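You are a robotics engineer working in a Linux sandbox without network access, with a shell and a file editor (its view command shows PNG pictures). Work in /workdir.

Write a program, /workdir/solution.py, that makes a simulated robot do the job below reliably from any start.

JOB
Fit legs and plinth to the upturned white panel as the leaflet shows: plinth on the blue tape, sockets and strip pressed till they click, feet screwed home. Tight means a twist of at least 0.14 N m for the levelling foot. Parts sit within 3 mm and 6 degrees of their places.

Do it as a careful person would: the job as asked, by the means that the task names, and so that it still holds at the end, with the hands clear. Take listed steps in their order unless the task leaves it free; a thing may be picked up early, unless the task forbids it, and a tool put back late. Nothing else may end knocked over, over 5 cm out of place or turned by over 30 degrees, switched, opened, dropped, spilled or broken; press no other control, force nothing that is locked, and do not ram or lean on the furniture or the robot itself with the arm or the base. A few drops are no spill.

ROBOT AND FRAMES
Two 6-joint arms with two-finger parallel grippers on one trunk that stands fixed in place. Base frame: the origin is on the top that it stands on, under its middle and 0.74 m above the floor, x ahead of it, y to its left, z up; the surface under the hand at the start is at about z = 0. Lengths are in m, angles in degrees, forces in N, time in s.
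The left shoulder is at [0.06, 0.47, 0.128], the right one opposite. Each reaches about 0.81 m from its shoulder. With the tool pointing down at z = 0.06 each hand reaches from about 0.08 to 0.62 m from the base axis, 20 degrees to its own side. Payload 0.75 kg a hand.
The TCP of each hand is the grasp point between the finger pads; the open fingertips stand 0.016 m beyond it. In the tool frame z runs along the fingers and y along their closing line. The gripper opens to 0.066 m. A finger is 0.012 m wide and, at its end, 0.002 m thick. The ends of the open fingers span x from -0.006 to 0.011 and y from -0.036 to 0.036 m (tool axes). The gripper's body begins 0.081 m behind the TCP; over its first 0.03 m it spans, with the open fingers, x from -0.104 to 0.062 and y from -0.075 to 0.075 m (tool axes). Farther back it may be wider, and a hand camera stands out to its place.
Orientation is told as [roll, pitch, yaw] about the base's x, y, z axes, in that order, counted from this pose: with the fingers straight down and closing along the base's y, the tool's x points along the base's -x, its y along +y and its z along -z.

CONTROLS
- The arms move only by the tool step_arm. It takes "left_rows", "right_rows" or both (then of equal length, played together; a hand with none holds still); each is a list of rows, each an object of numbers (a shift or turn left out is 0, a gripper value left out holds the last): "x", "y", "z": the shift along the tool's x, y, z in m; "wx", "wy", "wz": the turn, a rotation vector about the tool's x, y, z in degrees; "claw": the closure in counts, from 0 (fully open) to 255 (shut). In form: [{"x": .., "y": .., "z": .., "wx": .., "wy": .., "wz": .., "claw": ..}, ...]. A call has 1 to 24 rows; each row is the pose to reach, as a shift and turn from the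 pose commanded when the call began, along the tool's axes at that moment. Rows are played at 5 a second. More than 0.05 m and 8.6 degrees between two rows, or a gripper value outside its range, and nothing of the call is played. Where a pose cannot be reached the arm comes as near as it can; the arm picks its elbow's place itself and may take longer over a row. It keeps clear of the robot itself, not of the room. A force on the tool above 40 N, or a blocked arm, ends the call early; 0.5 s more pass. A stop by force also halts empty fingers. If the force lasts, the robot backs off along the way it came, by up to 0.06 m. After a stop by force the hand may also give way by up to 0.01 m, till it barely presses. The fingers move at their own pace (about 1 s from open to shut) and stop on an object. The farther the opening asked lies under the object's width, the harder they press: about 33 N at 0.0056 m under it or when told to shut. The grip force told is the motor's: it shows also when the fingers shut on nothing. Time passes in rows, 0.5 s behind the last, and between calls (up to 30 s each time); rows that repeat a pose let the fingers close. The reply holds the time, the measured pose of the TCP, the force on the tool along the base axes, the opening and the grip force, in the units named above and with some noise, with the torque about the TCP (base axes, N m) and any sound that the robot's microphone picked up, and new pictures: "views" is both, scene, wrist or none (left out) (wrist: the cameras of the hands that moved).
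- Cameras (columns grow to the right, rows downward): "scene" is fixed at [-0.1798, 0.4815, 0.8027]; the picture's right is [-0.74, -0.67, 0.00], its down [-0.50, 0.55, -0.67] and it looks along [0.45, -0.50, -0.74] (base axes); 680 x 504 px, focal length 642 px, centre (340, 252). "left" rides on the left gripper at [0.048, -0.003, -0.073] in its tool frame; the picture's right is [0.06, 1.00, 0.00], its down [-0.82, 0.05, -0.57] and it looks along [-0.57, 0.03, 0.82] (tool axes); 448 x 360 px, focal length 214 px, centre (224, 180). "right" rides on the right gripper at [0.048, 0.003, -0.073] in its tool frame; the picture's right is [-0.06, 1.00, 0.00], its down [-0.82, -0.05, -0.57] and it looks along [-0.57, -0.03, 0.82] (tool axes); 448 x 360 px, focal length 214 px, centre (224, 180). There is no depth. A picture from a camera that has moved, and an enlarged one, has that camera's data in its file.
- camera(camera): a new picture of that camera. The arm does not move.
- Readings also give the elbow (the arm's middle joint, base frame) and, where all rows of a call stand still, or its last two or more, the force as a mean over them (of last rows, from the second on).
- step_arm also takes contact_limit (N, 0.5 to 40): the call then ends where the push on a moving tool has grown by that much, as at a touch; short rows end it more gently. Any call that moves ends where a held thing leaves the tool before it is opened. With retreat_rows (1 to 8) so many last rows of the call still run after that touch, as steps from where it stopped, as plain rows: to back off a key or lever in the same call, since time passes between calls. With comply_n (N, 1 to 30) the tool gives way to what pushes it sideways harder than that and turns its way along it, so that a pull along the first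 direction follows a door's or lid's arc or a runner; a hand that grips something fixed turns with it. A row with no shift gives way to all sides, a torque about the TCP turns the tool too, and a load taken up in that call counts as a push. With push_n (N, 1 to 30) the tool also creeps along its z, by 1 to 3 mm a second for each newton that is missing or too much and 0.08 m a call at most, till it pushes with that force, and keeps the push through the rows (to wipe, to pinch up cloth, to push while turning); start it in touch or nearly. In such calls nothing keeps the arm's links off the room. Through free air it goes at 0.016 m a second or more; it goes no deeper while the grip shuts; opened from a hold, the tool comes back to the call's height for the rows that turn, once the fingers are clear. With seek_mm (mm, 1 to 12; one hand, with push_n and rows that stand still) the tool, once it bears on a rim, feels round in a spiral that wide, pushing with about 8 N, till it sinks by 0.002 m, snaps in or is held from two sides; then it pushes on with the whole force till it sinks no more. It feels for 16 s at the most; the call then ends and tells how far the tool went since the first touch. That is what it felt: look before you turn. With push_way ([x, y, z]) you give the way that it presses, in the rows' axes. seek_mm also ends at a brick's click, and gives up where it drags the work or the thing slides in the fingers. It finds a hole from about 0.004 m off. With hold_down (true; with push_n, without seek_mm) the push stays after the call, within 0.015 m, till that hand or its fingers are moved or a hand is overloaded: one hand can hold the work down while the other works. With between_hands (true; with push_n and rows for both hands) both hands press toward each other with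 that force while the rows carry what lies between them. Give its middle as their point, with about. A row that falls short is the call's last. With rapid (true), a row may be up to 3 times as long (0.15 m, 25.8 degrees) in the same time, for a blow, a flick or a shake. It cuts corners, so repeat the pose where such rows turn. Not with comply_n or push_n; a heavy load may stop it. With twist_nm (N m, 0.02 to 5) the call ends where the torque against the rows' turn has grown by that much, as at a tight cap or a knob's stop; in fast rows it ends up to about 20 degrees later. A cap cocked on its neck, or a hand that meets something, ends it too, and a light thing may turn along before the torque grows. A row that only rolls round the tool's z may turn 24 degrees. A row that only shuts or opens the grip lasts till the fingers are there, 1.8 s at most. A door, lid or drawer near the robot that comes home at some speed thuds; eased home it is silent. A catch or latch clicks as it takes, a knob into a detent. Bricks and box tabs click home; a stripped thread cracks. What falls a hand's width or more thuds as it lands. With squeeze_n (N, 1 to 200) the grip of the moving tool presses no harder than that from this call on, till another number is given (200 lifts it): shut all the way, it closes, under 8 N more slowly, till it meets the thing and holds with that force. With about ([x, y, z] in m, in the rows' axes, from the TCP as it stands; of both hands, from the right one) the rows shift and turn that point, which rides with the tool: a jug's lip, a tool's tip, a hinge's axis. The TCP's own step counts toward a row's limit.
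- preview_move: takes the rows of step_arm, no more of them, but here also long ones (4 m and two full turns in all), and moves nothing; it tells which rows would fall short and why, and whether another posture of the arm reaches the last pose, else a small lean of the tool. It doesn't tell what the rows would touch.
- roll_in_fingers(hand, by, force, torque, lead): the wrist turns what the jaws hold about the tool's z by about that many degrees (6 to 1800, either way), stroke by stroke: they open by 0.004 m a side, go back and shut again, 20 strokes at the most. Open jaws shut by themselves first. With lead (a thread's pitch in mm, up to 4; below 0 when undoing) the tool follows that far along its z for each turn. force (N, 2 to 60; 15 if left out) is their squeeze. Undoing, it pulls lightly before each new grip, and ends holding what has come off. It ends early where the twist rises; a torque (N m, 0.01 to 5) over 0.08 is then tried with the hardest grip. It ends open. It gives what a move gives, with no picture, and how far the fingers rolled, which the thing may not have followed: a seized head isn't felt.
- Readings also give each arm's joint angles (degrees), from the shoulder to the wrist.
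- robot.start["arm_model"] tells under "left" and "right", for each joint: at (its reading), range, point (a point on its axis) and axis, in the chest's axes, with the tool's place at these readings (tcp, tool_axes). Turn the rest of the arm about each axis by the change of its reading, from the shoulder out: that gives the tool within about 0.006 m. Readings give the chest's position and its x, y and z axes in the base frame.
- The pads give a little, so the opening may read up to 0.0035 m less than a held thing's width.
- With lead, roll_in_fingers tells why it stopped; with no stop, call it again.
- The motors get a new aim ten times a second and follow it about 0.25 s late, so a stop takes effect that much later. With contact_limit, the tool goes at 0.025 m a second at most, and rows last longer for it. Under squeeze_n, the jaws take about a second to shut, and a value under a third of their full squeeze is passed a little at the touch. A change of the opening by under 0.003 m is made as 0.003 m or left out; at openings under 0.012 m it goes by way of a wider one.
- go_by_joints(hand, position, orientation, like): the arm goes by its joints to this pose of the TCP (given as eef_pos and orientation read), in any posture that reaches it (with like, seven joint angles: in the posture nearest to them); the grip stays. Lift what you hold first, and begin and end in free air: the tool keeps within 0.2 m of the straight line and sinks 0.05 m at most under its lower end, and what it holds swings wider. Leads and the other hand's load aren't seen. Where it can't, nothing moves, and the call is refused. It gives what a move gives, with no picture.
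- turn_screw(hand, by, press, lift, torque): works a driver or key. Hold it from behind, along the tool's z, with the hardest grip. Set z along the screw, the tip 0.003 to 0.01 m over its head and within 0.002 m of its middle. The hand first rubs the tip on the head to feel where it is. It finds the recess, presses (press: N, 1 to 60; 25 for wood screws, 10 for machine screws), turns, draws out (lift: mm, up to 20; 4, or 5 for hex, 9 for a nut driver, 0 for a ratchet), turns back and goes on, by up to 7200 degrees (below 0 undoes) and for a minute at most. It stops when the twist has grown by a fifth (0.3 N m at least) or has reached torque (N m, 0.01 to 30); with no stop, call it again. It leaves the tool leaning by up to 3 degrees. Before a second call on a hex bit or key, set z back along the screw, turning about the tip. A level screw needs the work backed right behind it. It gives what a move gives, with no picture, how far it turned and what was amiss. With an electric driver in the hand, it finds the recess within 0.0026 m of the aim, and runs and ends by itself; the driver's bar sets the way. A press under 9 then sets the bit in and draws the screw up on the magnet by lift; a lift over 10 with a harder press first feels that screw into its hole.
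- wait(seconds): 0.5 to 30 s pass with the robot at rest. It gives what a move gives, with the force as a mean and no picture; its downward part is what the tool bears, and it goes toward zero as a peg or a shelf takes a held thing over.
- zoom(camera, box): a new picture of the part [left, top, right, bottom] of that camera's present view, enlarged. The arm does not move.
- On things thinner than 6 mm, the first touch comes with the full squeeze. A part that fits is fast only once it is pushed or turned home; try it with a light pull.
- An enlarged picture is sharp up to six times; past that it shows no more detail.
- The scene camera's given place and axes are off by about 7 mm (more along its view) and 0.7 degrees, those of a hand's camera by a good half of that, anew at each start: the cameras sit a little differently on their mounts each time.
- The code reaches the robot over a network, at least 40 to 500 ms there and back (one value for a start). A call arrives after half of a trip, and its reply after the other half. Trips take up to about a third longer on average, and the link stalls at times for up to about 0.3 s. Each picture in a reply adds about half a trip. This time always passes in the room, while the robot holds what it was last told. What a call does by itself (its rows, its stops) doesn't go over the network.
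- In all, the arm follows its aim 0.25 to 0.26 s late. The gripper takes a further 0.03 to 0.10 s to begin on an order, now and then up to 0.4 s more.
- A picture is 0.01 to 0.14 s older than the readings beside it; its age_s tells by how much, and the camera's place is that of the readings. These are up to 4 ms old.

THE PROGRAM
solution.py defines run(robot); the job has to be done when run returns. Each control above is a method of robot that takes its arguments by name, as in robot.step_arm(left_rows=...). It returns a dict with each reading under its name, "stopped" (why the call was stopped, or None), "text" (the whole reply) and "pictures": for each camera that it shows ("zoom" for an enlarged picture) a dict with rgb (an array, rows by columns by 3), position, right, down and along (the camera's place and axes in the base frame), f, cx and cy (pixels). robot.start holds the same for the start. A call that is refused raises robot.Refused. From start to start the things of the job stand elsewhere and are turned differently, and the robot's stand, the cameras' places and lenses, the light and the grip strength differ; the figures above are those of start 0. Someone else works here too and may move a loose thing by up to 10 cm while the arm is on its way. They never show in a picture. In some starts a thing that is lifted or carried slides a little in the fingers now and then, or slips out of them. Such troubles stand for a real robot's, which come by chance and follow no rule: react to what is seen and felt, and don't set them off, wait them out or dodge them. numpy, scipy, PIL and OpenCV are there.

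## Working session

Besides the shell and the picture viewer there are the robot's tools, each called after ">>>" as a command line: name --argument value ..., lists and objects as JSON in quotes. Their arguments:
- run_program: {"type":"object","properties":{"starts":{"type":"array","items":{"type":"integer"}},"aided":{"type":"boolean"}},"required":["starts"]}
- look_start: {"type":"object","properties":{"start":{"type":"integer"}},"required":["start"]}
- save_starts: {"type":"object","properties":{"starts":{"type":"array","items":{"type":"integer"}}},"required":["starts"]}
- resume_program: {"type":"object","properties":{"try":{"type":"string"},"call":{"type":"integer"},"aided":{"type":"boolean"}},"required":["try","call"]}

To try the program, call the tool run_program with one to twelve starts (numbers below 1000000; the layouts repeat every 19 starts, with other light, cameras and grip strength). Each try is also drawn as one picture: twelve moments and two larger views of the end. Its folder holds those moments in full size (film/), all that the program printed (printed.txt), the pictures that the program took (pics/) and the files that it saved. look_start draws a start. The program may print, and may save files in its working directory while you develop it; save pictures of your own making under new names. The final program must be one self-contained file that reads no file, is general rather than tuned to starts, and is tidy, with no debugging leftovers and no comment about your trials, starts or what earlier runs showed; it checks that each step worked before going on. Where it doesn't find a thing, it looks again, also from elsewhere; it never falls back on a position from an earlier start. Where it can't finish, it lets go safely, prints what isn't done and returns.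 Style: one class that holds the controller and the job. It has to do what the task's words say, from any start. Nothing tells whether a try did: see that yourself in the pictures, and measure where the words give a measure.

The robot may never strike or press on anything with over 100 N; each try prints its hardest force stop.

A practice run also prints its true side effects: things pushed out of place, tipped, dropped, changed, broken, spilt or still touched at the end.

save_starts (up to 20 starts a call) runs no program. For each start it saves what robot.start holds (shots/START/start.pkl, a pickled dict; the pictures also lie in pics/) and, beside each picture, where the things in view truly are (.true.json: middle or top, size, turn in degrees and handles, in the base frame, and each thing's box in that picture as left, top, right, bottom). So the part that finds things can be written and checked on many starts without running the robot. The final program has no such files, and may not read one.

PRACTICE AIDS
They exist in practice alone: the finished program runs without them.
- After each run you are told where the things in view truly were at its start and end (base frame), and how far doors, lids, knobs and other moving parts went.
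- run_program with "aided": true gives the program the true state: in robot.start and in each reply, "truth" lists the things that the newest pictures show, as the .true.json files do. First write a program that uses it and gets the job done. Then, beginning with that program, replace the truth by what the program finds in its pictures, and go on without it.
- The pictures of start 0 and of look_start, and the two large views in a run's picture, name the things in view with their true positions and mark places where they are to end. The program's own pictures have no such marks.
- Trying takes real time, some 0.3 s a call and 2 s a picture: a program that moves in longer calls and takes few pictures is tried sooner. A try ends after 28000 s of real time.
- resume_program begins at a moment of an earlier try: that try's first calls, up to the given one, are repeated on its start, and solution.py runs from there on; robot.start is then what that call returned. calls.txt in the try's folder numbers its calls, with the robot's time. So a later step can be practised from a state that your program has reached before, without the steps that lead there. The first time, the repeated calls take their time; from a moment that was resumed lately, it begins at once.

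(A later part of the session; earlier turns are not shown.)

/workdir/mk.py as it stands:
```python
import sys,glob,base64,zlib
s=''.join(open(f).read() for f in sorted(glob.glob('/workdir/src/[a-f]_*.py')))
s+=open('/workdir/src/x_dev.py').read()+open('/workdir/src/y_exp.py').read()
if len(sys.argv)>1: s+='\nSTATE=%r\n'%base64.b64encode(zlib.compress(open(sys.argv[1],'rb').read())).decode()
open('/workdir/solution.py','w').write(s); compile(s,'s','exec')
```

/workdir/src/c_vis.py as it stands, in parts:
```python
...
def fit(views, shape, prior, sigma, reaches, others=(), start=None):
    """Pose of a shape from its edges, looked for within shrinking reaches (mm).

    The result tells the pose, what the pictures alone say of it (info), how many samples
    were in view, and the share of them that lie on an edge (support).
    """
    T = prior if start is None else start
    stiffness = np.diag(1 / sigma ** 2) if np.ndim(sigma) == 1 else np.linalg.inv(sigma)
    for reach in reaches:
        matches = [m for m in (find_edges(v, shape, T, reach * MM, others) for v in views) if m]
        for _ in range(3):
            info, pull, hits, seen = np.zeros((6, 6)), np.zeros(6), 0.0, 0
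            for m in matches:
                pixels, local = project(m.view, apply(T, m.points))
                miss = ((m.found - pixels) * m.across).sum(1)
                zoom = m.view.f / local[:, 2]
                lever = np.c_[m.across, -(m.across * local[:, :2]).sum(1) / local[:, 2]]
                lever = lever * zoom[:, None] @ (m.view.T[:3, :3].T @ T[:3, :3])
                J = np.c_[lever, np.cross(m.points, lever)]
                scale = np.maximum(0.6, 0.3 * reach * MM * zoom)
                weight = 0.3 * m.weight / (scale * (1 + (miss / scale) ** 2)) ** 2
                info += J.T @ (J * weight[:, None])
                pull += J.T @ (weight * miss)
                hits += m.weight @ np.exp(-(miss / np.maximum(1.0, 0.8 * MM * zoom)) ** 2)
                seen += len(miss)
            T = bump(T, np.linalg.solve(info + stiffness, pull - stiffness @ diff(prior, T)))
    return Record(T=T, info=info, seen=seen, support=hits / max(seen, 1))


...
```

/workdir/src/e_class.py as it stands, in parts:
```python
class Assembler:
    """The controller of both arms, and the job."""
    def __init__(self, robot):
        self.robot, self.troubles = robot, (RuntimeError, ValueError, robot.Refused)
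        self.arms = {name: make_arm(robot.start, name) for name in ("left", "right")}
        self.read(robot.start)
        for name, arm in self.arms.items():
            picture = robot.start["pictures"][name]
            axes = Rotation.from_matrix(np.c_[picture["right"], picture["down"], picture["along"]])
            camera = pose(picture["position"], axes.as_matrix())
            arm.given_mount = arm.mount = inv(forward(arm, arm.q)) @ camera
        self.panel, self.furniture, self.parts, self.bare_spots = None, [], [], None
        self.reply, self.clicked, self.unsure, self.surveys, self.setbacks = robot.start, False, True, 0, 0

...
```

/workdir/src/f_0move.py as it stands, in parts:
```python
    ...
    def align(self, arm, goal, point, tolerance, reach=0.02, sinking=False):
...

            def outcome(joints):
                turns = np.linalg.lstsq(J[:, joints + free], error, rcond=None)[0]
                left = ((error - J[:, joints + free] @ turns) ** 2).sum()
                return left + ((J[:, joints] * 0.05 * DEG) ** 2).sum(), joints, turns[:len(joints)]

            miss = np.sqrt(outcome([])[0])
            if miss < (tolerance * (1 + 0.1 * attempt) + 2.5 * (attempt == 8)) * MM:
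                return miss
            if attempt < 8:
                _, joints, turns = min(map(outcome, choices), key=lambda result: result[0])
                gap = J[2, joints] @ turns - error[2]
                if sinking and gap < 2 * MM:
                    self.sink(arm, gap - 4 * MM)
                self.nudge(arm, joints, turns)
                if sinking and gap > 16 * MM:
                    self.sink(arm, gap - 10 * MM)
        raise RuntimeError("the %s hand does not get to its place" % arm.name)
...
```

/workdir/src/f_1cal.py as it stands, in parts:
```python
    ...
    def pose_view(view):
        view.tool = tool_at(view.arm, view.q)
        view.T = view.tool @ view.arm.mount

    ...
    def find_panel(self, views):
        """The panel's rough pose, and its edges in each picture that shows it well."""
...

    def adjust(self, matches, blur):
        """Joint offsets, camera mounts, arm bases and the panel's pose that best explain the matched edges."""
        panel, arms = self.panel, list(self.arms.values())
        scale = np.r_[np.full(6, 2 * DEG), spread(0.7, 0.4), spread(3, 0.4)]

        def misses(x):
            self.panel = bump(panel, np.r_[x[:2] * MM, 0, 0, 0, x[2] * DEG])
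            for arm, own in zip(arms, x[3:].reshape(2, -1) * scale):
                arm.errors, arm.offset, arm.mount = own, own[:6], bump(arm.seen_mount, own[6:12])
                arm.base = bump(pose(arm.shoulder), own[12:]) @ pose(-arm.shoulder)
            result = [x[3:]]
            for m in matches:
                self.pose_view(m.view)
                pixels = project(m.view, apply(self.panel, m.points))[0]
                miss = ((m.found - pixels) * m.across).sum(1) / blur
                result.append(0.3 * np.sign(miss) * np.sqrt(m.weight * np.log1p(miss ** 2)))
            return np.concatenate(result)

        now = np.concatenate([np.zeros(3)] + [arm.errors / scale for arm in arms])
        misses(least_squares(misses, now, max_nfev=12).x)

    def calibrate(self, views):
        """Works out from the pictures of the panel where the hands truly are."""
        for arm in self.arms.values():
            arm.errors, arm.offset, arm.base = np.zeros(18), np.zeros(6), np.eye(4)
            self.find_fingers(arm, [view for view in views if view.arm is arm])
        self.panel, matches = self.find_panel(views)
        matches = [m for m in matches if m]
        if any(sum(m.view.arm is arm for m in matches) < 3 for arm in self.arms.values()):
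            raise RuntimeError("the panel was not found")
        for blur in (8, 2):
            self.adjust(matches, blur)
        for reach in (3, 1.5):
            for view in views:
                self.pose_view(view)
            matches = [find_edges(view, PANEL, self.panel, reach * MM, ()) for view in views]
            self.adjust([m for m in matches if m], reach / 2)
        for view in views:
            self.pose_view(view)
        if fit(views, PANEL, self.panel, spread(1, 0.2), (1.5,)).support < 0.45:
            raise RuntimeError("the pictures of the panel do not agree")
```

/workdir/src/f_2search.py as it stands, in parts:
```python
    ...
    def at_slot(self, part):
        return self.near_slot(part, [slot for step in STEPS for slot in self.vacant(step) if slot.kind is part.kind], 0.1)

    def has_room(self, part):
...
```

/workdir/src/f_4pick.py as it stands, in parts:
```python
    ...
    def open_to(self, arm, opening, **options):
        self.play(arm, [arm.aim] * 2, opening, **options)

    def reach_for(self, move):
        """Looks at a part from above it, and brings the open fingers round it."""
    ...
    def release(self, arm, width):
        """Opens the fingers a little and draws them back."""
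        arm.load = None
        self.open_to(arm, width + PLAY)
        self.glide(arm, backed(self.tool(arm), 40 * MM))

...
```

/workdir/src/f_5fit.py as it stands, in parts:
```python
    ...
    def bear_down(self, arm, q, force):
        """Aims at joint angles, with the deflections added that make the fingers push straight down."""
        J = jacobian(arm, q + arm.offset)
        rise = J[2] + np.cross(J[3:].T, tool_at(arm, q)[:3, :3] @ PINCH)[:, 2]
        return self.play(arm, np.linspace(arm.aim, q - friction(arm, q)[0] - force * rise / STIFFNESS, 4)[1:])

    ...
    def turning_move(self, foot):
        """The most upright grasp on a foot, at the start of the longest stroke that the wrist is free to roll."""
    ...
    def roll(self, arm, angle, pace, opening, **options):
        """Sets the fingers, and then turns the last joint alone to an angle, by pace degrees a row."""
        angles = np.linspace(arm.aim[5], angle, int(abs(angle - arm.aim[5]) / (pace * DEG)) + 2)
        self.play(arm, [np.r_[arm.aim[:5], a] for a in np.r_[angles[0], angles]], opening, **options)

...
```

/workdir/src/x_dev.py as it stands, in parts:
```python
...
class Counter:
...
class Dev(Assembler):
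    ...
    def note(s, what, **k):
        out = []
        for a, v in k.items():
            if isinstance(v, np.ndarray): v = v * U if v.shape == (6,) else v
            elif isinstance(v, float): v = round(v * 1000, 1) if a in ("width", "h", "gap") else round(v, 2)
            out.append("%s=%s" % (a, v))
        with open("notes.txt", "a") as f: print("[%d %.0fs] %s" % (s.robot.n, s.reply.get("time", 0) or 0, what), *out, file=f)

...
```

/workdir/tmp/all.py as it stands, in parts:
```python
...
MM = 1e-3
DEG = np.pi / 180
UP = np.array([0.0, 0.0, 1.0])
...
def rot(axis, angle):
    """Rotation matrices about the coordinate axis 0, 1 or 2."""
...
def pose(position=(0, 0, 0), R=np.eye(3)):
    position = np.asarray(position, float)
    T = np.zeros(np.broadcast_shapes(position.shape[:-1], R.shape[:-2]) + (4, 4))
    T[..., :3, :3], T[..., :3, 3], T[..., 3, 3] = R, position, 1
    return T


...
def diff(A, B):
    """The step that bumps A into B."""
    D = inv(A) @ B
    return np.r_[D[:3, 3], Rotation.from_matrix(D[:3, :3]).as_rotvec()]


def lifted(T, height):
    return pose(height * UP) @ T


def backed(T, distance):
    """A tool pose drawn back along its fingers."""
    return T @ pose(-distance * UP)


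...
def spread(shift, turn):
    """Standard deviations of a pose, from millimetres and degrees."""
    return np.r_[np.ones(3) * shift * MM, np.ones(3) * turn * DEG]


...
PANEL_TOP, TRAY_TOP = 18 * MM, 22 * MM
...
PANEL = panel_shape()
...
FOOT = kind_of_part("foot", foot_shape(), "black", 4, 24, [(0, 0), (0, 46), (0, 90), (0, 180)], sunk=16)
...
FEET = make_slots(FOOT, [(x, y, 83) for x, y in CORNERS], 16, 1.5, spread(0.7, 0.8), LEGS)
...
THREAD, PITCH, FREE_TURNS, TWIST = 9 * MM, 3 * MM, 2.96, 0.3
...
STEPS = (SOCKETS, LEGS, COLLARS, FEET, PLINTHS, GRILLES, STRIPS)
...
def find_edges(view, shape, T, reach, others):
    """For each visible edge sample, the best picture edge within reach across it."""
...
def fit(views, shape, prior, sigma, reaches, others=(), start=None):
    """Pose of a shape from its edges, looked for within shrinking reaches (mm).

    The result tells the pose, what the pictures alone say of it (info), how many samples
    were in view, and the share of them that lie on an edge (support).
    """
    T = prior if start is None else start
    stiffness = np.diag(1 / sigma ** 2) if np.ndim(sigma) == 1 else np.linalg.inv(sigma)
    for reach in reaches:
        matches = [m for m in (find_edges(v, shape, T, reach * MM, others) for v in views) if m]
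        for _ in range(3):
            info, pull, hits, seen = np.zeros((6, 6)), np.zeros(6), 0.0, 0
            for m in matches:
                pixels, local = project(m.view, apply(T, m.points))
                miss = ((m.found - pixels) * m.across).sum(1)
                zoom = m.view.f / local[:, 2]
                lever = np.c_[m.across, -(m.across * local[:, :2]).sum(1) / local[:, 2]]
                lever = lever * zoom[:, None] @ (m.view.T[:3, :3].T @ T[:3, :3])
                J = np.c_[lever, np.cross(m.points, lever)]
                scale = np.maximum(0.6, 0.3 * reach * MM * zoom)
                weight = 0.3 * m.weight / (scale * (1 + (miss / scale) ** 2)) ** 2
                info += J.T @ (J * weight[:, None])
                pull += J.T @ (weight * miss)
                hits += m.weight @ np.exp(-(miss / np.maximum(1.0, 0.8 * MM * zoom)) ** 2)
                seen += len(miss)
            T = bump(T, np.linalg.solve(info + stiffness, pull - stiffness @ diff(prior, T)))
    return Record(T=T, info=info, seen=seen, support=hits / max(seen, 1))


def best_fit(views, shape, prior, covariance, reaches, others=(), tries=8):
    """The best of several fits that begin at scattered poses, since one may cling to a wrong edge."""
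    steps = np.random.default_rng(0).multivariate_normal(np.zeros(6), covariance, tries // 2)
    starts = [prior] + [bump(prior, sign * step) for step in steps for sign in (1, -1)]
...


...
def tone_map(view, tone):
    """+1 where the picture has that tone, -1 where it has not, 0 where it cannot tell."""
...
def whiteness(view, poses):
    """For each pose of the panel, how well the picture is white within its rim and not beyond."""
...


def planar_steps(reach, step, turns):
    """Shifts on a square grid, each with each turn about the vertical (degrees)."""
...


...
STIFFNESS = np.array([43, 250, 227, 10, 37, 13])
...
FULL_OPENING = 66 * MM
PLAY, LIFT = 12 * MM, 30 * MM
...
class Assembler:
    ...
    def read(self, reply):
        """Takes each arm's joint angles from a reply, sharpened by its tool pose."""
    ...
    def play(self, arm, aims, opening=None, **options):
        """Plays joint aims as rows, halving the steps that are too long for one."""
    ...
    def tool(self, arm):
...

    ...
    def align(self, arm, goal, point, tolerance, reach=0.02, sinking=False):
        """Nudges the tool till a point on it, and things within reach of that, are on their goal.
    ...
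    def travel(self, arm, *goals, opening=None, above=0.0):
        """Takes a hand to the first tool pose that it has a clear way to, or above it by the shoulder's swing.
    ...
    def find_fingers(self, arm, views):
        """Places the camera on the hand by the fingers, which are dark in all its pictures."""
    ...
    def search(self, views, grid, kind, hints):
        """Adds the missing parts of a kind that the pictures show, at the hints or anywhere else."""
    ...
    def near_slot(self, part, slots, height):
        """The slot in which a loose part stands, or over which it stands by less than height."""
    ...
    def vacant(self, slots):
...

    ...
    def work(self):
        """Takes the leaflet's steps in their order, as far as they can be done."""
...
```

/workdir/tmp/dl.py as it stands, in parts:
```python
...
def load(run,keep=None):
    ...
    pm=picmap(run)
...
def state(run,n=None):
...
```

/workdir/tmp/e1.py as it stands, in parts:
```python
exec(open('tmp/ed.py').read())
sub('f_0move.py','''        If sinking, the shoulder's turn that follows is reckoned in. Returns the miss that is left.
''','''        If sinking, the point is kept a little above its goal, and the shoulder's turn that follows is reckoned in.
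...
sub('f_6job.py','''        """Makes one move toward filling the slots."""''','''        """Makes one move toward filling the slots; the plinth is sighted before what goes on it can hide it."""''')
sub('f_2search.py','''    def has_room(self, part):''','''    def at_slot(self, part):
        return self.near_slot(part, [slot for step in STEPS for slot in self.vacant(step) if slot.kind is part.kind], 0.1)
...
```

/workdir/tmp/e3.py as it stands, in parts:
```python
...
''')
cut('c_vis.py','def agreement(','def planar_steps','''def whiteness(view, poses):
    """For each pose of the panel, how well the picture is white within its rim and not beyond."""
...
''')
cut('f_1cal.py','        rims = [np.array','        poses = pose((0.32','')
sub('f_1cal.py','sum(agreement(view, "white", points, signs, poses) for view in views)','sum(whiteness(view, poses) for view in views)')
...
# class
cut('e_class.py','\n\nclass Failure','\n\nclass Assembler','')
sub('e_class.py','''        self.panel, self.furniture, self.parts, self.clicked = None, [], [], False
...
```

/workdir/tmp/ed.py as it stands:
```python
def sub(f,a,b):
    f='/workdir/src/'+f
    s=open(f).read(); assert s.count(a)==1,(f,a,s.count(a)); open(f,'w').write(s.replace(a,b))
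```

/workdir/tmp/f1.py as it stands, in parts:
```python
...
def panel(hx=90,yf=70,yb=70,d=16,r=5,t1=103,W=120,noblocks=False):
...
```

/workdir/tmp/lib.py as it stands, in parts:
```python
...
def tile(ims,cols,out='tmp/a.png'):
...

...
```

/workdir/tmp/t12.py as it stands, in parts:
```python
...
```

```bash
cd /workdir; cat > tmp/r4.py <<'E'
exec(open('tmp/dl.py').read())
np.set_printoptions(precision=1,suppress=True,linewidth=200)
run='033_start53'
log,views=load(run,lambda n:n<=84)
A=state(run,84); A.arms={v.arm.name:v.arm for v in views}
for arm in A.arms.values():
    arm.errors, arm.offset, arm.base = np.zeros(18), np.zeros(6), np.eye(4)
    A.find_fingers(arm,[v for v in views if v.arm is arm]); print(arm.name,diff(arm.given_mount,arm.mount)*U,arm.colours)
poses = pose((0.32, 0, PANEL_TOP)) @ planar_steps(0.15, 0.015, range(0, 180, 8))
W=[whiteness(view, poses) for view in views]
rough = poses[sum(W).argmax()]; print(rough[:3,3]*1000,np.arctan2(rough[1,0],rough[0,0])/DEG)
poses = rough @ planar_steps(0.048, 0.006, range(-10, 11, 2))
poses = np.vstack([lifted(poses, height * MM) for height in (0, 12, -12, 24, -24)])
turn = pose((0, 18 * MM, 0), rot(2, np.pi)); ims=[]
for view in views:
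    scores = whiteness(view, poses); o=[]
    if scores.max()>30:
        for T in (poses[scores.argmax()], poses[scores.argmax()] @ turn):
            f=best_fit([view], PANEL, T, np.diag(spread(8, 2) ** 2), (8, 6, 4, 3, 2), (), 4); o.append((round(f.support,2),f.seen))
    print(view.arm.name,view.n,scores.max(),diff(rough,poses[scores.argmax()])*U,o)
    im=view.rgb.copy(); im[tone_map(view,'white')>0]//=np.array([1,2,2],np.uint8); ims.append(cv2.resize(im,None,fx=.5,fy=.5))
tile(ims,7)
E
export OMP_NUM_THREADS=1 OPENBLAS_NUM_THREADS=1; python3 tmp/r4.py
```

```text
left [-1.7 -0.9  3.7 -0.1  0.  -0.1] (array([ -0.3,   0. , 128. ]), array([  0.5,   0.1, 153.7]))
right [-0.5 -0.6  7.5  0.   0.  -0.1] (array([ -0.3,   0. , 108.3]), array([  0.5,   0.1, 144.7]))
[350. -15.  18.] 176.0
left 7 22.0 [ 12.  12. -24.   0.   0.   2.] []
left 10 29.5 [-12.  18. -12.   0.   0.   2.] []
left 13 53.0 [ 12.  48. -12.   0.   0.   2.] [(np.float64(0.44), 273), (np.float64(0.49), 207)]
left 16 80.0 [12. 42. 24.  0.  0.  2.] [(np.float64(0.46), 318), (np.float64(0.43), 318)]
left 19 80.0 [18. 18. 12.  0.  0.  2.] [(np.float64(0.83), 292), (np.float64(0.45), 292)]
left 22 61.5 [18. 18.  0.  0.  0.  2.] [(np.float64(0.93), 188), (np.float64(0.46), 168)]
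left 25 62.5 [12. 24.  0.  0.  0.  6.] [(np.float64(0.43), 225), (np.float64(0.26), 224)]
left 28 58.5 [-0. 24.  0.  0.  0.  8.] [(np.float64(0.39), 207), (np.float64(0.3), 172)]
left 31 35.5 [ 30.   6. -24.   0.   0.   0.] [(np.float64(0.45), 144), (np.float64(0.46), 105)]
left 34 57.0 [ 42.  18. -24.   0.   0.   0.] [(np.float64(0.31), 185), (np.float64(0.44), 221)]
left 37 28.5 [ 30.   6. -24.   0.   0.   0.] []
left 40 0.0 [-48. -48.   0.   0.   0. -10.] []
left 43 0.0 [-48. -48.   0.   0.   0. -10.] []
right 47 38.5 [-6. 18.  0.  0.  0.  0.] [(np.float64(0.59), 131), (np.float64(0.34), 185)]
right 50 27.5 [  6. -18. -24.   0.   0. -10.] []
right 53 96.0 [-12.   6.  12.   0.   0.   0.] [(np.float64(0.93), 318), (np.float64(0.5), 318)]
right 56 89.0 [-6. 12. 12.  0.  0.  0.] [(np.float64(0.92), 306), (np.float64(0.45), 300)]
right 59 87.5 [-6.  6.  0.  0.  0.  0.] [(np.float64(0.95), 228), (np.float64(0.6), 193)]
right 62 89.0 [-6.  6.  0.  0.  0.  0.] [(np.float64(0.95), 249), (np.float64(0.49), 252)]
right 65 66.0 [-0.  6.  0.  0.  0.  0.] [(np.float64(0.95), 191), (np.float64(0.49), 179)]
right 68 75.0 [-0.  6.  0.  0.  0. -2.] [(np.float64(0.96), 231), (np.float64(0.5), 200)]
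right 71 46.0 [-0.  6.  0.  0.  0. -2.] [(np.float64(0.98), 109), (np.float64(0.44), 131)]
right 74 52.0 [ 24. -18. -24.   0.   0.   0.] [(np.float64(0.53), 156), (np.float64(0.6), 131)]
right 77 34.5 [  6.  -0. -24.   0.   0.   0.] [(np.float64(0.66), 94), (np.float64(0.35), 124)]
right 80 10.0 [-36.  48. -24.   0.   0.   2.] []
right 83 0.0 [-48. -48.   0.   0.   0. -10.] []
```

View /workdir/tmp/a.png

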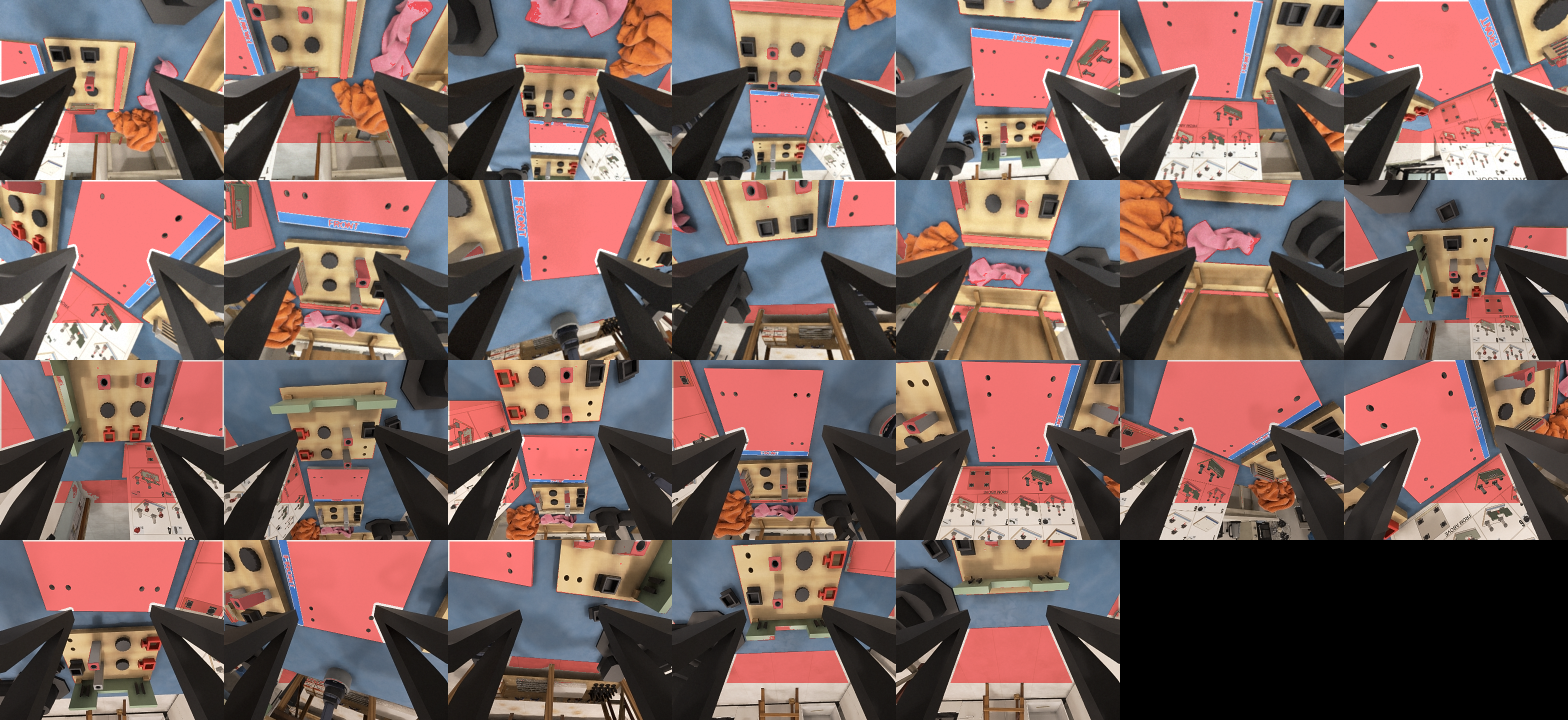

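```bash
cd /workdir; python3 - <<'E'
import sys; sys.path.insert(0,'tmp')
from ed import sub
sub('f_1cal.py','''        self.panel, matches = self.find_panel(views)
        matches = [m for m in matches if m]
        if any(sum(m.view.arm is arm for m in matches) < 3 for arm in self.arms.values()):
            raise RuntimeError("the panel was not found")
        for blur in (8, 2):
            self.adjust(matches, blur)
        for reach in (3, 1.5):
            for view in views:
                self.pose_view(view)
            matches = [find_edges(view, PANEL, self.panel, reach * MM, ()) for view in views]
            self.adjust([m for m in matches if m], reach / 2)
        for view in views:
            self.pose_view(view)
''','''        for _ in range(3):
            self.panel, matches = self.find_panel(views)
            for blur in (8, 2):
                self.adjust(views, matches, blur)
            sighted = min(sum(m.view.arm is arm for m in matches if m) for arm in self.arms.values())
            if sighted > 5:
                break
        if sighted < 3:
            raise RuntimeError("the panel was not found")
        for reach in (3, 1.5):
            self.adjust(views, [find_edges(view, PANEL, self.panel, reach * MM, ()) for view in views], reach / 2)
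''')
sub('f_1cal.py','def adjust(self, matches, blur):','def adjust(self, views, matches, blur):')
sub('f_1cal.py','''            result = [x[3:]]
            for m in matches:
                self.pose_view(m.view)
''','''            result = [x[3:]]
            for view in views:
                self.pose_view(view)
            for m in filter(None, matches):
''')
E
sed -i 's/n0=int(sorted(glob.glob(f.runs\/{run}\/state_\*.pkl.))\[0\]\[-8:-4\])/n0=int(sorted(glob.glob(f"runs\/{run}\/state_*.pkl"))[0][-8:-4])/' tmp/t12.py
export OMP_NUM_THREADS=1 OPENBLAS_NUM_THREADS=1; python3 - <<'E'
exec(open('tmp/dl.py').read())
A=state('033_start53',168); print([a.offset/DEG for a in A.arms.values()], A.panel[:3,3])
E
(python3 tmp/t12.py 033_start53 033_start48 033_start49 033_start50 033_start51 033_start52 033_start54 033_start55 033_start56 033_start57 > tmp/o1.txt 2>&1 & python3 tmp/t12.py 032_start{38..47} > tmp/o2.txt 2>&1; wait); cut -c1-230 tmp/o1.txt tmp/o2.txt
```

```text
[array([-1.1,  0.4,  0.1,  4.2,  0.5, -0.1]), array([ 0.4, -0.1,  0.1, -0.5,  0. , -0.6])] [ 0.4 -0.   0. ]
033_start53 5.1s [2, 10] 033_start53 4.8s [7, 10] support 0.90 [-0.65  0.42  0.    0.    0.    0.73] [np.float64(0.06), np.float64(0.07)] [array([-1.1 ,  0.47,  0.15,  4.29,  0.55, -0.1 ]), array([ 0.42, -0.04,  0.11, -0.56, -0.06
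033_start48 5.7s [9, 9] support 0.90 [0. 0. 0. 0. 0. 0.] [np.float64(0.0), np.float64(0.0)] [array([-0.18,  0.38, -0.11,  0.04, -0.68,  1.84]), array([-1.06, -0.35, -0.17,  2.82,  0.39,  1.38])]
033_start49 5.5s [8, 8] support 0.90 [0. 0. 0. 0. 0. 0.] [np.float64(0.0), np.float64(0.0)] [array([-0.87,  0.14,  0.3 ,  2.67, -0.76,  0.33]), array([-0.48,  0.27,  0.16,  1.33, -0.21,  1.24])]
033_start50 5.5s [8, 8] support 0.90 [0. 0. 0. 0. 0. 0.] [np.float64(0.0), np.float64(0.0)] [array([-0.8 ,  0.07,  0.32,  1.55, -0.31, -2.37]), array([-0.08,  0.55,  0.28, -0.18,  0.99, -0.74])]
033_start51 5.4s [8, 11] support 0.91 [0. 0. 0. 0. 0. 0.] [np.float64(0.0), np.float64(0.0)] [array([-0.49, -0.03,  0.19,  1.47,  0.19, -1.61]), array([ 0.29, -0.49,  0.14, -1.11,  0.84, -1.55])]
033_start52 5.8s [8, 9] support 0.89 [0. 0. 0. 0. 0. 0.] [np.float64(0.0), np.float64(0.0)] [array([-0.24,  0.06, -0.01,  0.95,  1.84,  0.28]), array([-0.89,  0.13,  0.25,  3.56,  1.01,  1.64])]
033_start54 5.5s [9, 9] support 0.89 [0. 0. 0. 0. 0. 0.] [np.float64(0.0), np.float64(0.0)] [array([-0.7 ,  0.19,  0.31,  0.64, -1.32,  0.31]), array([-0.89, -0.27,  0.12,  1.34,  1.63,  0.69])]
033_start55 5.7s [7, 10] support 0.87 [0. 0. 0. 0. 0. 0.] [np.float64(0.0), np.float64(0.0)] [array([-2.14,  0.63, -0.72,  5.11, -2.91, -2.12]), array([-0.85, -0.41,  0.  ,  0.72, -0.33, -3.34])]
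033_start56 5.4s [7, 10] support 0.89 [0. 0. 0. 0. 0. 0.] [np.float64(0.0), np.float64(0.0)] [array([-0.41,  0.55,  0.34,  2.77,  0.67, -0.37]), array([ 0.38,  0.07,  0.2 ,  0.53, -1.55, -4.35])]
033_start57 5.0s [9, 9] support 0.90 [0. 0. 0. 0. 0. 0.] [np.float64(0.0), np.float64(0.0)] [array([-0.28,  0.08, -0.08,  2.3 ,  1.26,  1.96]), array([ 1.38,  0.44,  0.45, -3.02, -1.91, -4.53])]
032_start38 5.2s [8, 9] support 0.88 [0. 0. 0. 0. 0. 0.] [np.float64(0.0), np.float64(0.0)] [array([-0.36,  0.07, -0.08,  2.35,  1.24,  1.92]), array([ 1.36,  0.55,  0.55, -3.02, -1.99, -4.29])]
032_start39 5.5s [4, 11] 032_start39 4.8s [5, 9] 032_start39 5.1s [5, 10] support 0.89 [0. 0. 0. 0. 0. 0.] [np.float64(0.0), np.float64(0.0)] [array([-0.34,  0.16,  0.26,  1.89,  0.17,  2.33]), array([-0.04, -0.09, -0.01,  1.2 , -
032_start40 5.4s [9, 8] support 0.90 [0. 0. 0. 0. 0. 0.] [np.float64(0.0), np.float64(0.0)] [array([ 0.06, -0.  ,  0.12,  1.05,  0.35,  2.42]), array([ 0.09,  0.22, -0.44,  0.66, -0.81, -2.88])]
032_start41 5.2s [9, 10] support 0.90 [0. 0. 0. 0. 0. 0.] [np.float64(0.0), np.float64(0.0)] [array([ 0.79,  0.12,  0.24, -2.33,  0.28, -1.42]), array([-0.  ,  0.43,  0.46,  0.74, -0.92, -0.32])]
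032_start42 5.3s [9, 9] support 0.89 [0. 0. 0. 0. 0. 0.] [np.float64(0.0), np.float64(0.0)] [array([ 0.65,  0.29,  0.41, -3.5 , -1.18,  0.66]), array([-0.04,  0.25,  0.44, -1.23,  0.65, -2.82])]
032_start43 5.1s [9, 11] support 0.91 [0. 0. 0. 0. 0. 0.] [np.float64(0.0), np.float64(0.0)] [array([ 0.54, -0.34,  0.  , -2.22, -0.  ,  0.65]), array([-0.43,  0.18,  0.19,  1.02,  0.25, -5.01])]
032_start44 5.8s [9, 11] support 0.89 [0. 0. 0. 0. 0. 0.] [np.float64(0.0), np.float64(0.0)] [array([ 1.07,  0.2 , -0.05, -3.48,  0.86, -2.98]), array([ 0.03,  0.07,  0.23,  0.06,  0.31, -0.96])]
032_start45 5.8s [9, 10] support 0.91 [0. 0. 0. 0. 0. 0.] [np.float64(0.0), np.float64(0.0)] [array([ 0.28, -0.06,  0.84,  0.43, -0.15, -0.98]), array([ 0.44,  0.01, -0.11, -0.08, -1.31,  0.34])]
032_start46 5.2s [7, 11] support 0.91 [0. 0. 0. 0. 0. 0.] [np.float64(0.0), np.float64(0.0)] [array([-0.52,  0.02,  0.01,  3.21,  2.25, -1.74]), array([ 0.24,  0.01,  0.64,  0.85, -0.86,  0.06])]
032_start47 5.5s [8, 10] support 0.90 [0. 0. 0. 0. 0. 0.] [np.float64(0.0), np.float64(0.0)] [array([ 0.28, -0.18,  0.09,  0.11,  1.32,  1.56]), array([ 0.28, -0.23,  0.12,  0.24, -0.33,  3.1 ])]
```

```bash
cd /workdir; grep -H "Setback" runs/02[1-9]_*/printed.txt runs/03*/printed.txt | grep -v "no clear way" | sed 's/runs\///; s/\/printed.txt:Setback//' | uniq -c | grep -E "slipped|not where|missed" | head -50; ls -d runs/02[1-9]_* runs/03* | wc -l
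```

```text
      1 023_start1: the plinth is not where it was
      1 023_start11: the strip slipped out of the fingers
      1 023_start15: the collar is not where it was
      2 023_start4: the plinth is not where it was
      6 023_start6: the plinth is not where it was
      1 024_start3: the collar is not where it was
      1 025_start12: the collar is not where it was
      2 025_start13: the fingers missed the socket
      1 025_start13: the fingers missed the leg
      2 025_start13: the panel is not where it was
      1 025_start13: the fingers missed the foot
      1 025_start13: the foot is not where it was
      1 025_start13: the panel is not where it was
      1 025_start13: the foot is not where it was
      1 025_start21: the strip slipped out of the fingers
      1 027_start25: the fingers missed the grille
      1 027_start30: the grille slipped out of the fingers
      1 027_start32: the panel is not where it was
      1 032_start39: the collar is not where it was
      1 032_start41: the socket slipped out of the fingers
      1 033_start49: the socket slipped out of the fingers
      1 033_start51: the socket is not where it was
      1 033_start57: the collar is not where it was
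67
```

```bash
cd /workdir; python3 - <<'E'
import sys; sys.path.insert(0,'tmp')
from ed import sub
sub('e_class.py','(RuntimeError, ValueError, robot.Refused)','(RuntimeError, ValueError, LookupError, cv2.error, robot.Refused)')
sub('f_0move.py','''                return miss
''','''                return miss #DEV
                return
''')
sub('f_2search.py','''        return self.near_slot(part, [slot for step in STEPS for slot in self.vacant(step) if slot.kind is part.kind], 0.1)
''','''        """The vacant slot of its kind in or over which a loose part stands, if any."""
        return self.near_slot(part, self.vacant(next(step for step in STEPS if step[0].kind is part.kind)), 0.1)
''')
E
cat > fin.py <<'E'
import glob
s=''.join(open(f).read() for f in sorted(glob.glob('/workdir/src/[a-f]_*.py')))
s=''.join(l for l in s.splitlines(True) if not l.rstrip().endswith('#DEV'))
s+='\n\ndef run(robot):\n    Assembler(robot).work()\n'
compile(s,'s','exec'); open('/workdir/tmp/final.py','w').write(s)
E
python3 fin.py; wc tmp/final.py; awk 'length>120{print FILENAME": "FNR": "length}' tmp/final.py; python3 -m pyflakes tmp/final.py 2>&1 | head; python3 - <<'E'
import ast,re,collections
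s=open('/workdir/tmp/final.py').read(); t=ast.parse(s)
names=collections.Counter(re.findall(r'[A-Za-z_]\w*',s))
for n in ast.walk(t):
    if isinstance(n,ast.FunctionDef):
        if names[n.name]<2: print('unused def',n.name)
        used={x.id for x in ast.walk(n) if isinstance(x,ast.Name) and isinstance(x.ctx,ast.Load)}
        for x in ast.walk(n):
            if isinstance(x,ast.Name) and isinstance(x.ctx,ast.Store) and x.id not in used and x.id!='_': print('unused var',n.name,x.id)
        for a in n.args.args:
            if a.arg not in used: print('unused arg',n.name,a.arg)
    if isinstance(n,ast.Name) and isinstance(n.ctx,ast.Store) and names[n.id]<2: print('once',n.id)
    if isinstance(n,ast.Attribute) and isinstance(n.ctx,ast.Store) and names[n.attr]<2: print('attr once',n.attr)
    if isinstance(n,ast.keyword) and n.arg and names[n.arg]<2: print('kw once',n.arg)
    if isinstance(n,ast.alias) and names[(n.asname or n.name)]<2: print('import',n.name)
E
grep -n "\.info\|info=" tmp/final.py; grep -n "#" tmp/final.py | grep -v -e "# ---"
```

```text
 1791 11800 92289 tmp/final.py
python3.13: No module named pyflakes
unused var gather layer
unused var gather layer
unused def run
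unused def __init__
unused arg tool self
unused arg route self
unused arg find_panel self
unused arg check_grasp self
kw once reverse
kw once indexing
kw once orientation
kw once like
kw once atol
kw once borderMode
kw once flags
kw once max_nfev
kw once rcond
kw once seconds
413:    return Record(T=T, info=info, seen=seen, support=hits / max(seen, 1))
```

```bash
cd /workdir; python3 - <<'E'
import sys; sys.path.insert(0,'tmp')
from ed import sub
sub('c_vis.py','''    The result tells the pose, what the pictures alone say of it (info), how many samples
    were in view, and the share of them that lie on an edge (support).
''','''    The result tells the pose, how many samples were in view, and the share of them that lie on an edge (support).
''')
sub('c_vis.py','Record(T=T, info=info, seen=seen','Record(T=T, seen=seen')
E
python3 fin.py; grep -n -E "note\(|\.rep\(|checkpoint|traceback|DEV|items|open\(" tmp/final.py; awk 'length>120' tmp/final.py; cp tmp/final.py solution.py; python3 -c "
import time; t=time.time(); exec(open('solution.py').read()); print(time.time()-t)"
```

```text
887:        for name, arm in self.arms.items():
898:        for name, arm in self.arms.items():
0.9028441905975342
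```

```bash
cd /workdir; python3 - <<'E'
import glob,re,collections
import numpy as np
rows=[]
for r in sorted(glob.glob('runs/03[23]_*')):
    L=open(r+'/notes.txt').read().splitlines(); seq=[]; out=[]
    for l in L:
        if ' tighten ' in l:
            m=re.search(r'q=(\S+) twist=(\S+) M=(\S+)',l); seq.append(tuple(map(float,m.groups())))
        elif ' sits ' in l and seq:
            a=np.array(seq); out.append('%.2f/%.2f(%d)'%(a[-2:,1].mean(),a[-1,2]-a[0,2],len(a))); rows.append((a[-2:,1].mean(),abs(a[-1,2]),np.abs(a[:,2]).max(),a[0,1])); seq=[]
    print(r[5:],*out,dict(collections.Counter(re.findall(r"heard: ([a-z ]+)",'\n'.join(L)))))
rows=np.array(rows); print(rows.min(0),np.median(rows,0),rows.max(0))
E
grep tighten runs/033_start52/notes.txt | head -14
```

```text
032_start38 {'snap': 4}
032_start39 0.32/0.19(17) 0.30/0.23(17) 0.32/0.23(17) 0.31/0.24(21) {'snap': 5}
032_start40 0.31/0.13(17) 0.29/0.24(23) 0.28/0.25(17) 0.30/0.19(15) {'snap': 5}
032_start41 0.30/0.20(17) 0.30/0.19(15) 0.30/0.14(18) 0.32/0.31(22) {'snap': 5}
032_start42 0.30/0.19(18) 0.30/0.21(22) 0.30/0.15(14) 0.30/0.21(24) {'snap': 5}
032_start43 0.30/0.22(19) 0.26/0.22(23) 0.32/0.23(18) 0.32/0.19(14) {'snap': 5}
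032_start44 0.30/0.25(21) 0.31/0.27(19) 0.31/0.14(16) 0.30/0.12(12) {'snap': 5}
032_start45 0.30/0.17(16) 0.31/0.20(18) 0.32/0.24(18) 0.30/0.17(19) {'snap': 5}
032_start46 0.31/0.19(15) 0.32/0.15(17) 0.30/0.17(13) 0.31/0.20(15) {'snap': 5}
032_start47 0.30/0.16(19) 0.27/0.21(22) 0.30/0.15(14) 0.31/0.18(19) {'snap': 5}
033_start48 0.31/0.17(17) 0.31/0.20(16) 0.31/0.19(19) 0.31/0.12(15) {'snap': 5}
033_start49 0.30/0.18(23) 0.30/0.15(16) 0.32/0.19(19) 0.30/0.19(18) {'snap': 5}
033_start50 0.30/0.12(18) 0.30/0.20(19) 0.32/0.22(21) 0.34/0.19(19) {'snap': 5}
033_start51 0.31/0.11(14) 0.32/0.23(18) 0.30/0.20(18) 0.30/0.22(20) {'snap': 5}
033_start52 0.31/0.15(15) 0.31/0.11(16) 0.32/0.15(18) 0.32/0.18(17) {'snap': 5}
033_start53 0.31/0.15(17) 0.31/0.14(20) 0.31/0.18(15) 0.30/0.15(28) {'snap': 5}
033_start54 0.31/0.16(14) 0.28/0.20(19) 0.30/0.20(19) 0.29/0.14(21) {'snap': 5}
033_start55 0.31/0.24(20) 0.31/0.16(17) 0.32/0.10(11) 0.34/0.17(34) {'snap': 5}
033_start56 0.29/0.14(15) 0.31/0.19(18) 0.31/0.22(19) 0.32/0.20(19) {'snap': 5}
033_start57 0.30/0.23(16) 0.27/0.21(21) 0.31/0.22(19) 0.31/0.19(16) {'snap': 5}
[0.26 0.2  0.23 0.05] [0.31 0.27 0.29 0.13] [0.345 0.34  0.35  0.21 ]
[341 628s] tighten q=-16.1 twist=0.19 M=0.09 F=[ 1.6  3.3 11.2] width=40.3
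[342 629s] tighten q=-14.79 twist=0.18 M=0.15 F=[ 2.1  3.  10. ] width=40.3
[343 630s] tighten q=-13.49 twist=0.18 M=0.13 F=[ 0.8  2.5 10.3] width=40.3
[344 631s] tighten q=-12.19 twist=0.18 M=0.11 F=[ 2.6  2.2 10.9] width=40.3
[345 632s] tighten q=-10.89 twist=0.18 M=0.12 F=[ 2.9  3.1 11.6] width=40.3
[346 633s] tighten q=-9.64 twist=0.2 M=0.17 F=[ 1.8  3.8 12.9] width=40.3
[347 634s] tighten q=-8.44 twist=0.21 M=0.19 F=[ 3.1  3.7 11.9] width=40.3
[348 635s] tighten q=-7.39 twist=0.24 M=0.2 F=[ 2.   1.8 10.4] width=40.3
[349 636s] tighten q=-6.39 twist=0.25 M=0.19 F=[ 3.8  4.  12.4] width=40.3
[350 638s] tighten q=-5.29 twist=0.23 M=0.25 F=[ 2.8  1.9 11.1] width=40.3
[351 639s] tighten q=-4.28 twist=0.25 M=0.25 F=[ 3.1  3.3 12.3] width=40.3
[352 640s] tighten q=-3.35 twist=0.27 M=0.25 F=[ 1.5  1.8 10.3] width=40.3
[353 641s] tighten q=-2.39 twist=0.26 M=0.24 F=[ 4.1  3.2 11.4] width=40.3
[354 642s] tighten q=-1.69 twist=0.32 M=0.25 F=[ 2.3  1.7 10.2] width=40.3
```

```bash
cd /workdir; ls runs/033_start52/state_0[23]*; grep -n -E "turning|turned|MOVE foot" runs/033_start52/notes.txt | head -14 | cut -c1-170; grep -l -E "crack|strip.*thread" runs/*/notes.txt runs/*/printed.txt 2>/dev/null | head; grep -h "heard" runs/0[01]*/notes.txt runs/02*/notes.txt 2>/dev/null | sed 's/.*heard/heard/' | sort | uniq -c | sort -rn | head
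```

```text
runs/033_start52/state_0209.pkl
runs/033_start52/state_0227.pkl
runs/033_start52/state_0245.pkl
runs/033_start52/state_0271.pkl
runs/033_start52/state_0295.pkl
runs/033_start52/state_0315.pkl
runs/033_start52/state_0359.pkl
runs/033_start52/state_0376.pkl
178:[295 0s] MOVE foot cost=0.48 arm=right at=[ 379.4 -228.7   21.7] to=[ 399.2 -112.2  101. ] stop=False
193:[315 562s] turning arm=right stroke=144.0 lean=0.0
195:[321 575s] turned left=921.6 lag=0.59 F=[4.4 3.  1.5] width=40.6 at=[ 0.8 -0.8  8.8]
196:[323 582s] turned left=777.6 lag=0.74 F=[-1.6 -2.2  0.5] width=40.3 at=[-0.2 -0.7  8.9]
197:[325 588s] turned left=633.6 lag=0.69 F=[2.3 1.  1.5] width=39.9 at=[ 0.1 -0.8  9.4]
198:[328 596s] turned left=489.6 lag=0.74 F=[ 0.9  0.8 -0.3] width=40.3 at=[ 0.  -0.4  7.4]
199:[330 603s] turned left=345.6 lag=0.36 F=[2.  0.7 1.1] width=39.9 at=[ 0.6 -0.8  7.6]
200:[333 611s] turned left=201.6 lag=0.36 F=[-0.8 -2.   1. ] width=40.6 at=[ 1.4 -1.7  3.1]
201:[335 618s] turned left=57.6 lag=0.34 F=[-0.3 -1.2  0.3] width=40.3 at=[ 0.7 -1.4  3.6]
202:[338 625s] turned left=0.0 lag=0.94 F=[-1.8 -2.  -0.3] width=40.6 at=[ 0.6 -0.4  0.4]
221:[359 0s] MOVE foot cost=0.68 arm=left at=[372.4 175.3  22. ] to=[400.7  67.5 101. ] stop=False
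236:[376 685s] turning arm=left stroke=144.0 lean=0.0
238:[385 702s] turned left=921.6 lag=0.82 F=[ 2.6 -2.3  0.9] width=40.6 at=[-0.3 -0.1  9.7]
239:[387 708s] turned left=777.6 lag=0.82 F=[ 5.2 -5.9  3.1] width=39.6 at=[-0.5 -0.2 10.4]
    202 heard: snap']
```

```bash
cd /workdir; cat > src/y_exp.py <<'E'


def steps(s, arm, what, n, lead=1.6 * TWIST, spy=False):
    for _ in range(n):
        s.play(arm, [np.r_[arm.aim[:5], arm.q[5] + lead / STIFFNESS[5]]] * 2)
        tw = float((arm.aim - arm.q)[5] * STIFFNESS[5]); M = s.reply[arm.name + "_torque"][2]; Fz = float(arm.force[2]); w = arm.width
        extra = {}
        if spy:
            t = s.robot.camera(camera="scene").get("truth") or []
            f = min((x for x in t if "foot" in x["name"]), key=lambda x: np.linalg.norm(np.array(x["centre"]) - s.tool(arm)[:3, 3]))
            extra = dict(foot=f["yaw"], z=f["centre"][2] * 1000, panel=[x["yaw"] for x in t if "panel" in x["name"]], leg=[x["yaw"] for x in t if "square leg" in x["name"] and np.linalg.norm(np.array(x["centre"])[:2] - f["centre"][:2]) < 0.02])
        s.note(what, q=float(arm.q[5] / DEG), twist=tw, M=M, Fz=Fz, width=w, **extra)


def experiment(s):
    foot, slot = next((p, s.near_slot(p, FEET, 0.02)) for p in s.parts if p.kind is FOOT and not p.slot and s.near_slot(p, FEET, 0.02))
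    move = s.turning_move(foot); arm = move.arm
    s.travel(arm, backed(foot.T @ move.grasp, 40 * MM), opening=FULL_OPENING)
    steps(s, arm, "air", 12)
    s.reach_for(move)
    start, running = arm.aim[5], FREE_TURNS * 2 * np.pi
    foot.T = lifted(foot.T, (s.panel @ slot.place - foot.T)[2, 3])
    for k in range(12):
        turn = min(running, move.stroke)
        if k == 2:
            s.roll(arm, start + 10 * DEG, 15, 0, squeeze_n=8)
            s.open_to(arm, 0, squeeze_n=200)
            steps(s, arm, "free", 8)
            s.bear_down(arm, arm.q, 15)
            steps(s, arm, "free pushed", 10)
            s.bear_down(arm, arm.q, 0)
        s.roll(arm, start + turn, 15, 0, squeeze_n=8)
        running -= turn
        if running == 0:
            s.open_to(arm, 0, squeeze_n=200)
            s.bear_down(arm, arm.q, 15)
            steps(s, arm, "tighten", 22, spy=True)
            steps(s, arm, "harder", 14, 0.7, spy=True)
            steps(s, arm, "back", 10, -0.48, spy=True)
            s.bear_down(arm, arm.q, 0)
            break
        s.roll(arm, start, 22, move.width + PLAY)
        s.align(arm, lifted(foot.T, PITCH * running / (2 * np.pi)) @ move.grasp, 9 * MM * UP, 1.8)
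    s.release(arm, move.width)
E
python3 mk.py runs/033_start52/state_0315.pkl
```

```text
(no output)
```

>>> resume_program --try "033_start52" --call 315 --aided true

```text
start 52: the program ran to its end; ended at 729 s after 154 calls; force stops 0; side effects: none; picture: runs/034_start52/film.png
truly, at the start (base frame, m): slim unit floor panel middle [0.338, -0.026, 0.009], turned -91.0 degrees; square leg middle [0.309, 0.172, 0.06], turned -89.0 degrees; square leg middle [0.315, -0.232, 0.06], turned -90.0 degrees; square leg middle [0.308, 0.256, 0.06], turned -89.0 degrees; square leg middle [0.315, -0.316, 0.06], turned -90.0 degrees; red plinth collar middle [0.458, -0.232, 0.031], turned -90.0 degrees; red plinth collar middle [0.458, -0.316, 0.031], turned -90.0 degrees; notched green plinth middle [0.35, -0.406, 0.066], turned 0.0 degrees; vent grille middle [0.453, 0.215, 0.045], turned -89.0 degrees; leg socket middle [0.239, 0.171, 0.031], turned -89.0 degrees; levelling foot middle [0.379, 0.172, 0.021], turned -89.0 degrees; leg socket middle [0.245, -0.232, 0.031], turned -90.0 degrees; levelling foot middle [0.385, -0.232, 0.021], turned -90.0 degrees; leg socket middle [0.238, 0.255, 0.031], turned -89.0 degrees; levelling foot middle [0.378, 0.256, 0.021], turned -89.0 degrees; leg socket middle [0.168, -0.302, 0.019], turned -93.0 degrees
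truly, at the end (base frame, m): slim unit floor panel middle [0.335, -0.025, 0.009], turned -91.0 degrees; square leg middle [0.266, 0.066, 0.064], turned -90.0 degrees; square leg middle [0.265, -0.114, 0.064], turned -1.0 degrees; square leg middle [0.406, 0.064, 0.064], turned 180.0 degrees; square leg middle [0.405, -0.116, 0.064], turned 1.0 degrees; red plinth collar middle [0.258, -0.114, 0.055], turned -91.0 degrees; red plinth collar middle [0.26, 0.066, 0.055], turned -90.0 degrees; notched green plinth middle [0.35, -0.406, 0.066], turned 0.0 degrees; vent grille middle [0.453, 0.215, 0.045], turned -89.0 degrees; leg socket middle [0.266, 0.066, 0.027], turned -90.0 degrees; levelling foot middle [0.379, 0.172, 0.021], turned -89.0 degrees; leg socket middle [0.265, -0.114, 0.027], turned -90.0 degrees; levelling foot middle [0.405, -0.116, 0.1], turned -73.0 degrees; levelling foot middle [0.378, 0.256, 0.021], turned -89.0 degrees; leg socket middle [0.405, -0.116, 0.027], turned -90.0 degrees; levelling foot middle [0.385, -0.316, 0.021], turned -90.0 degrees
```

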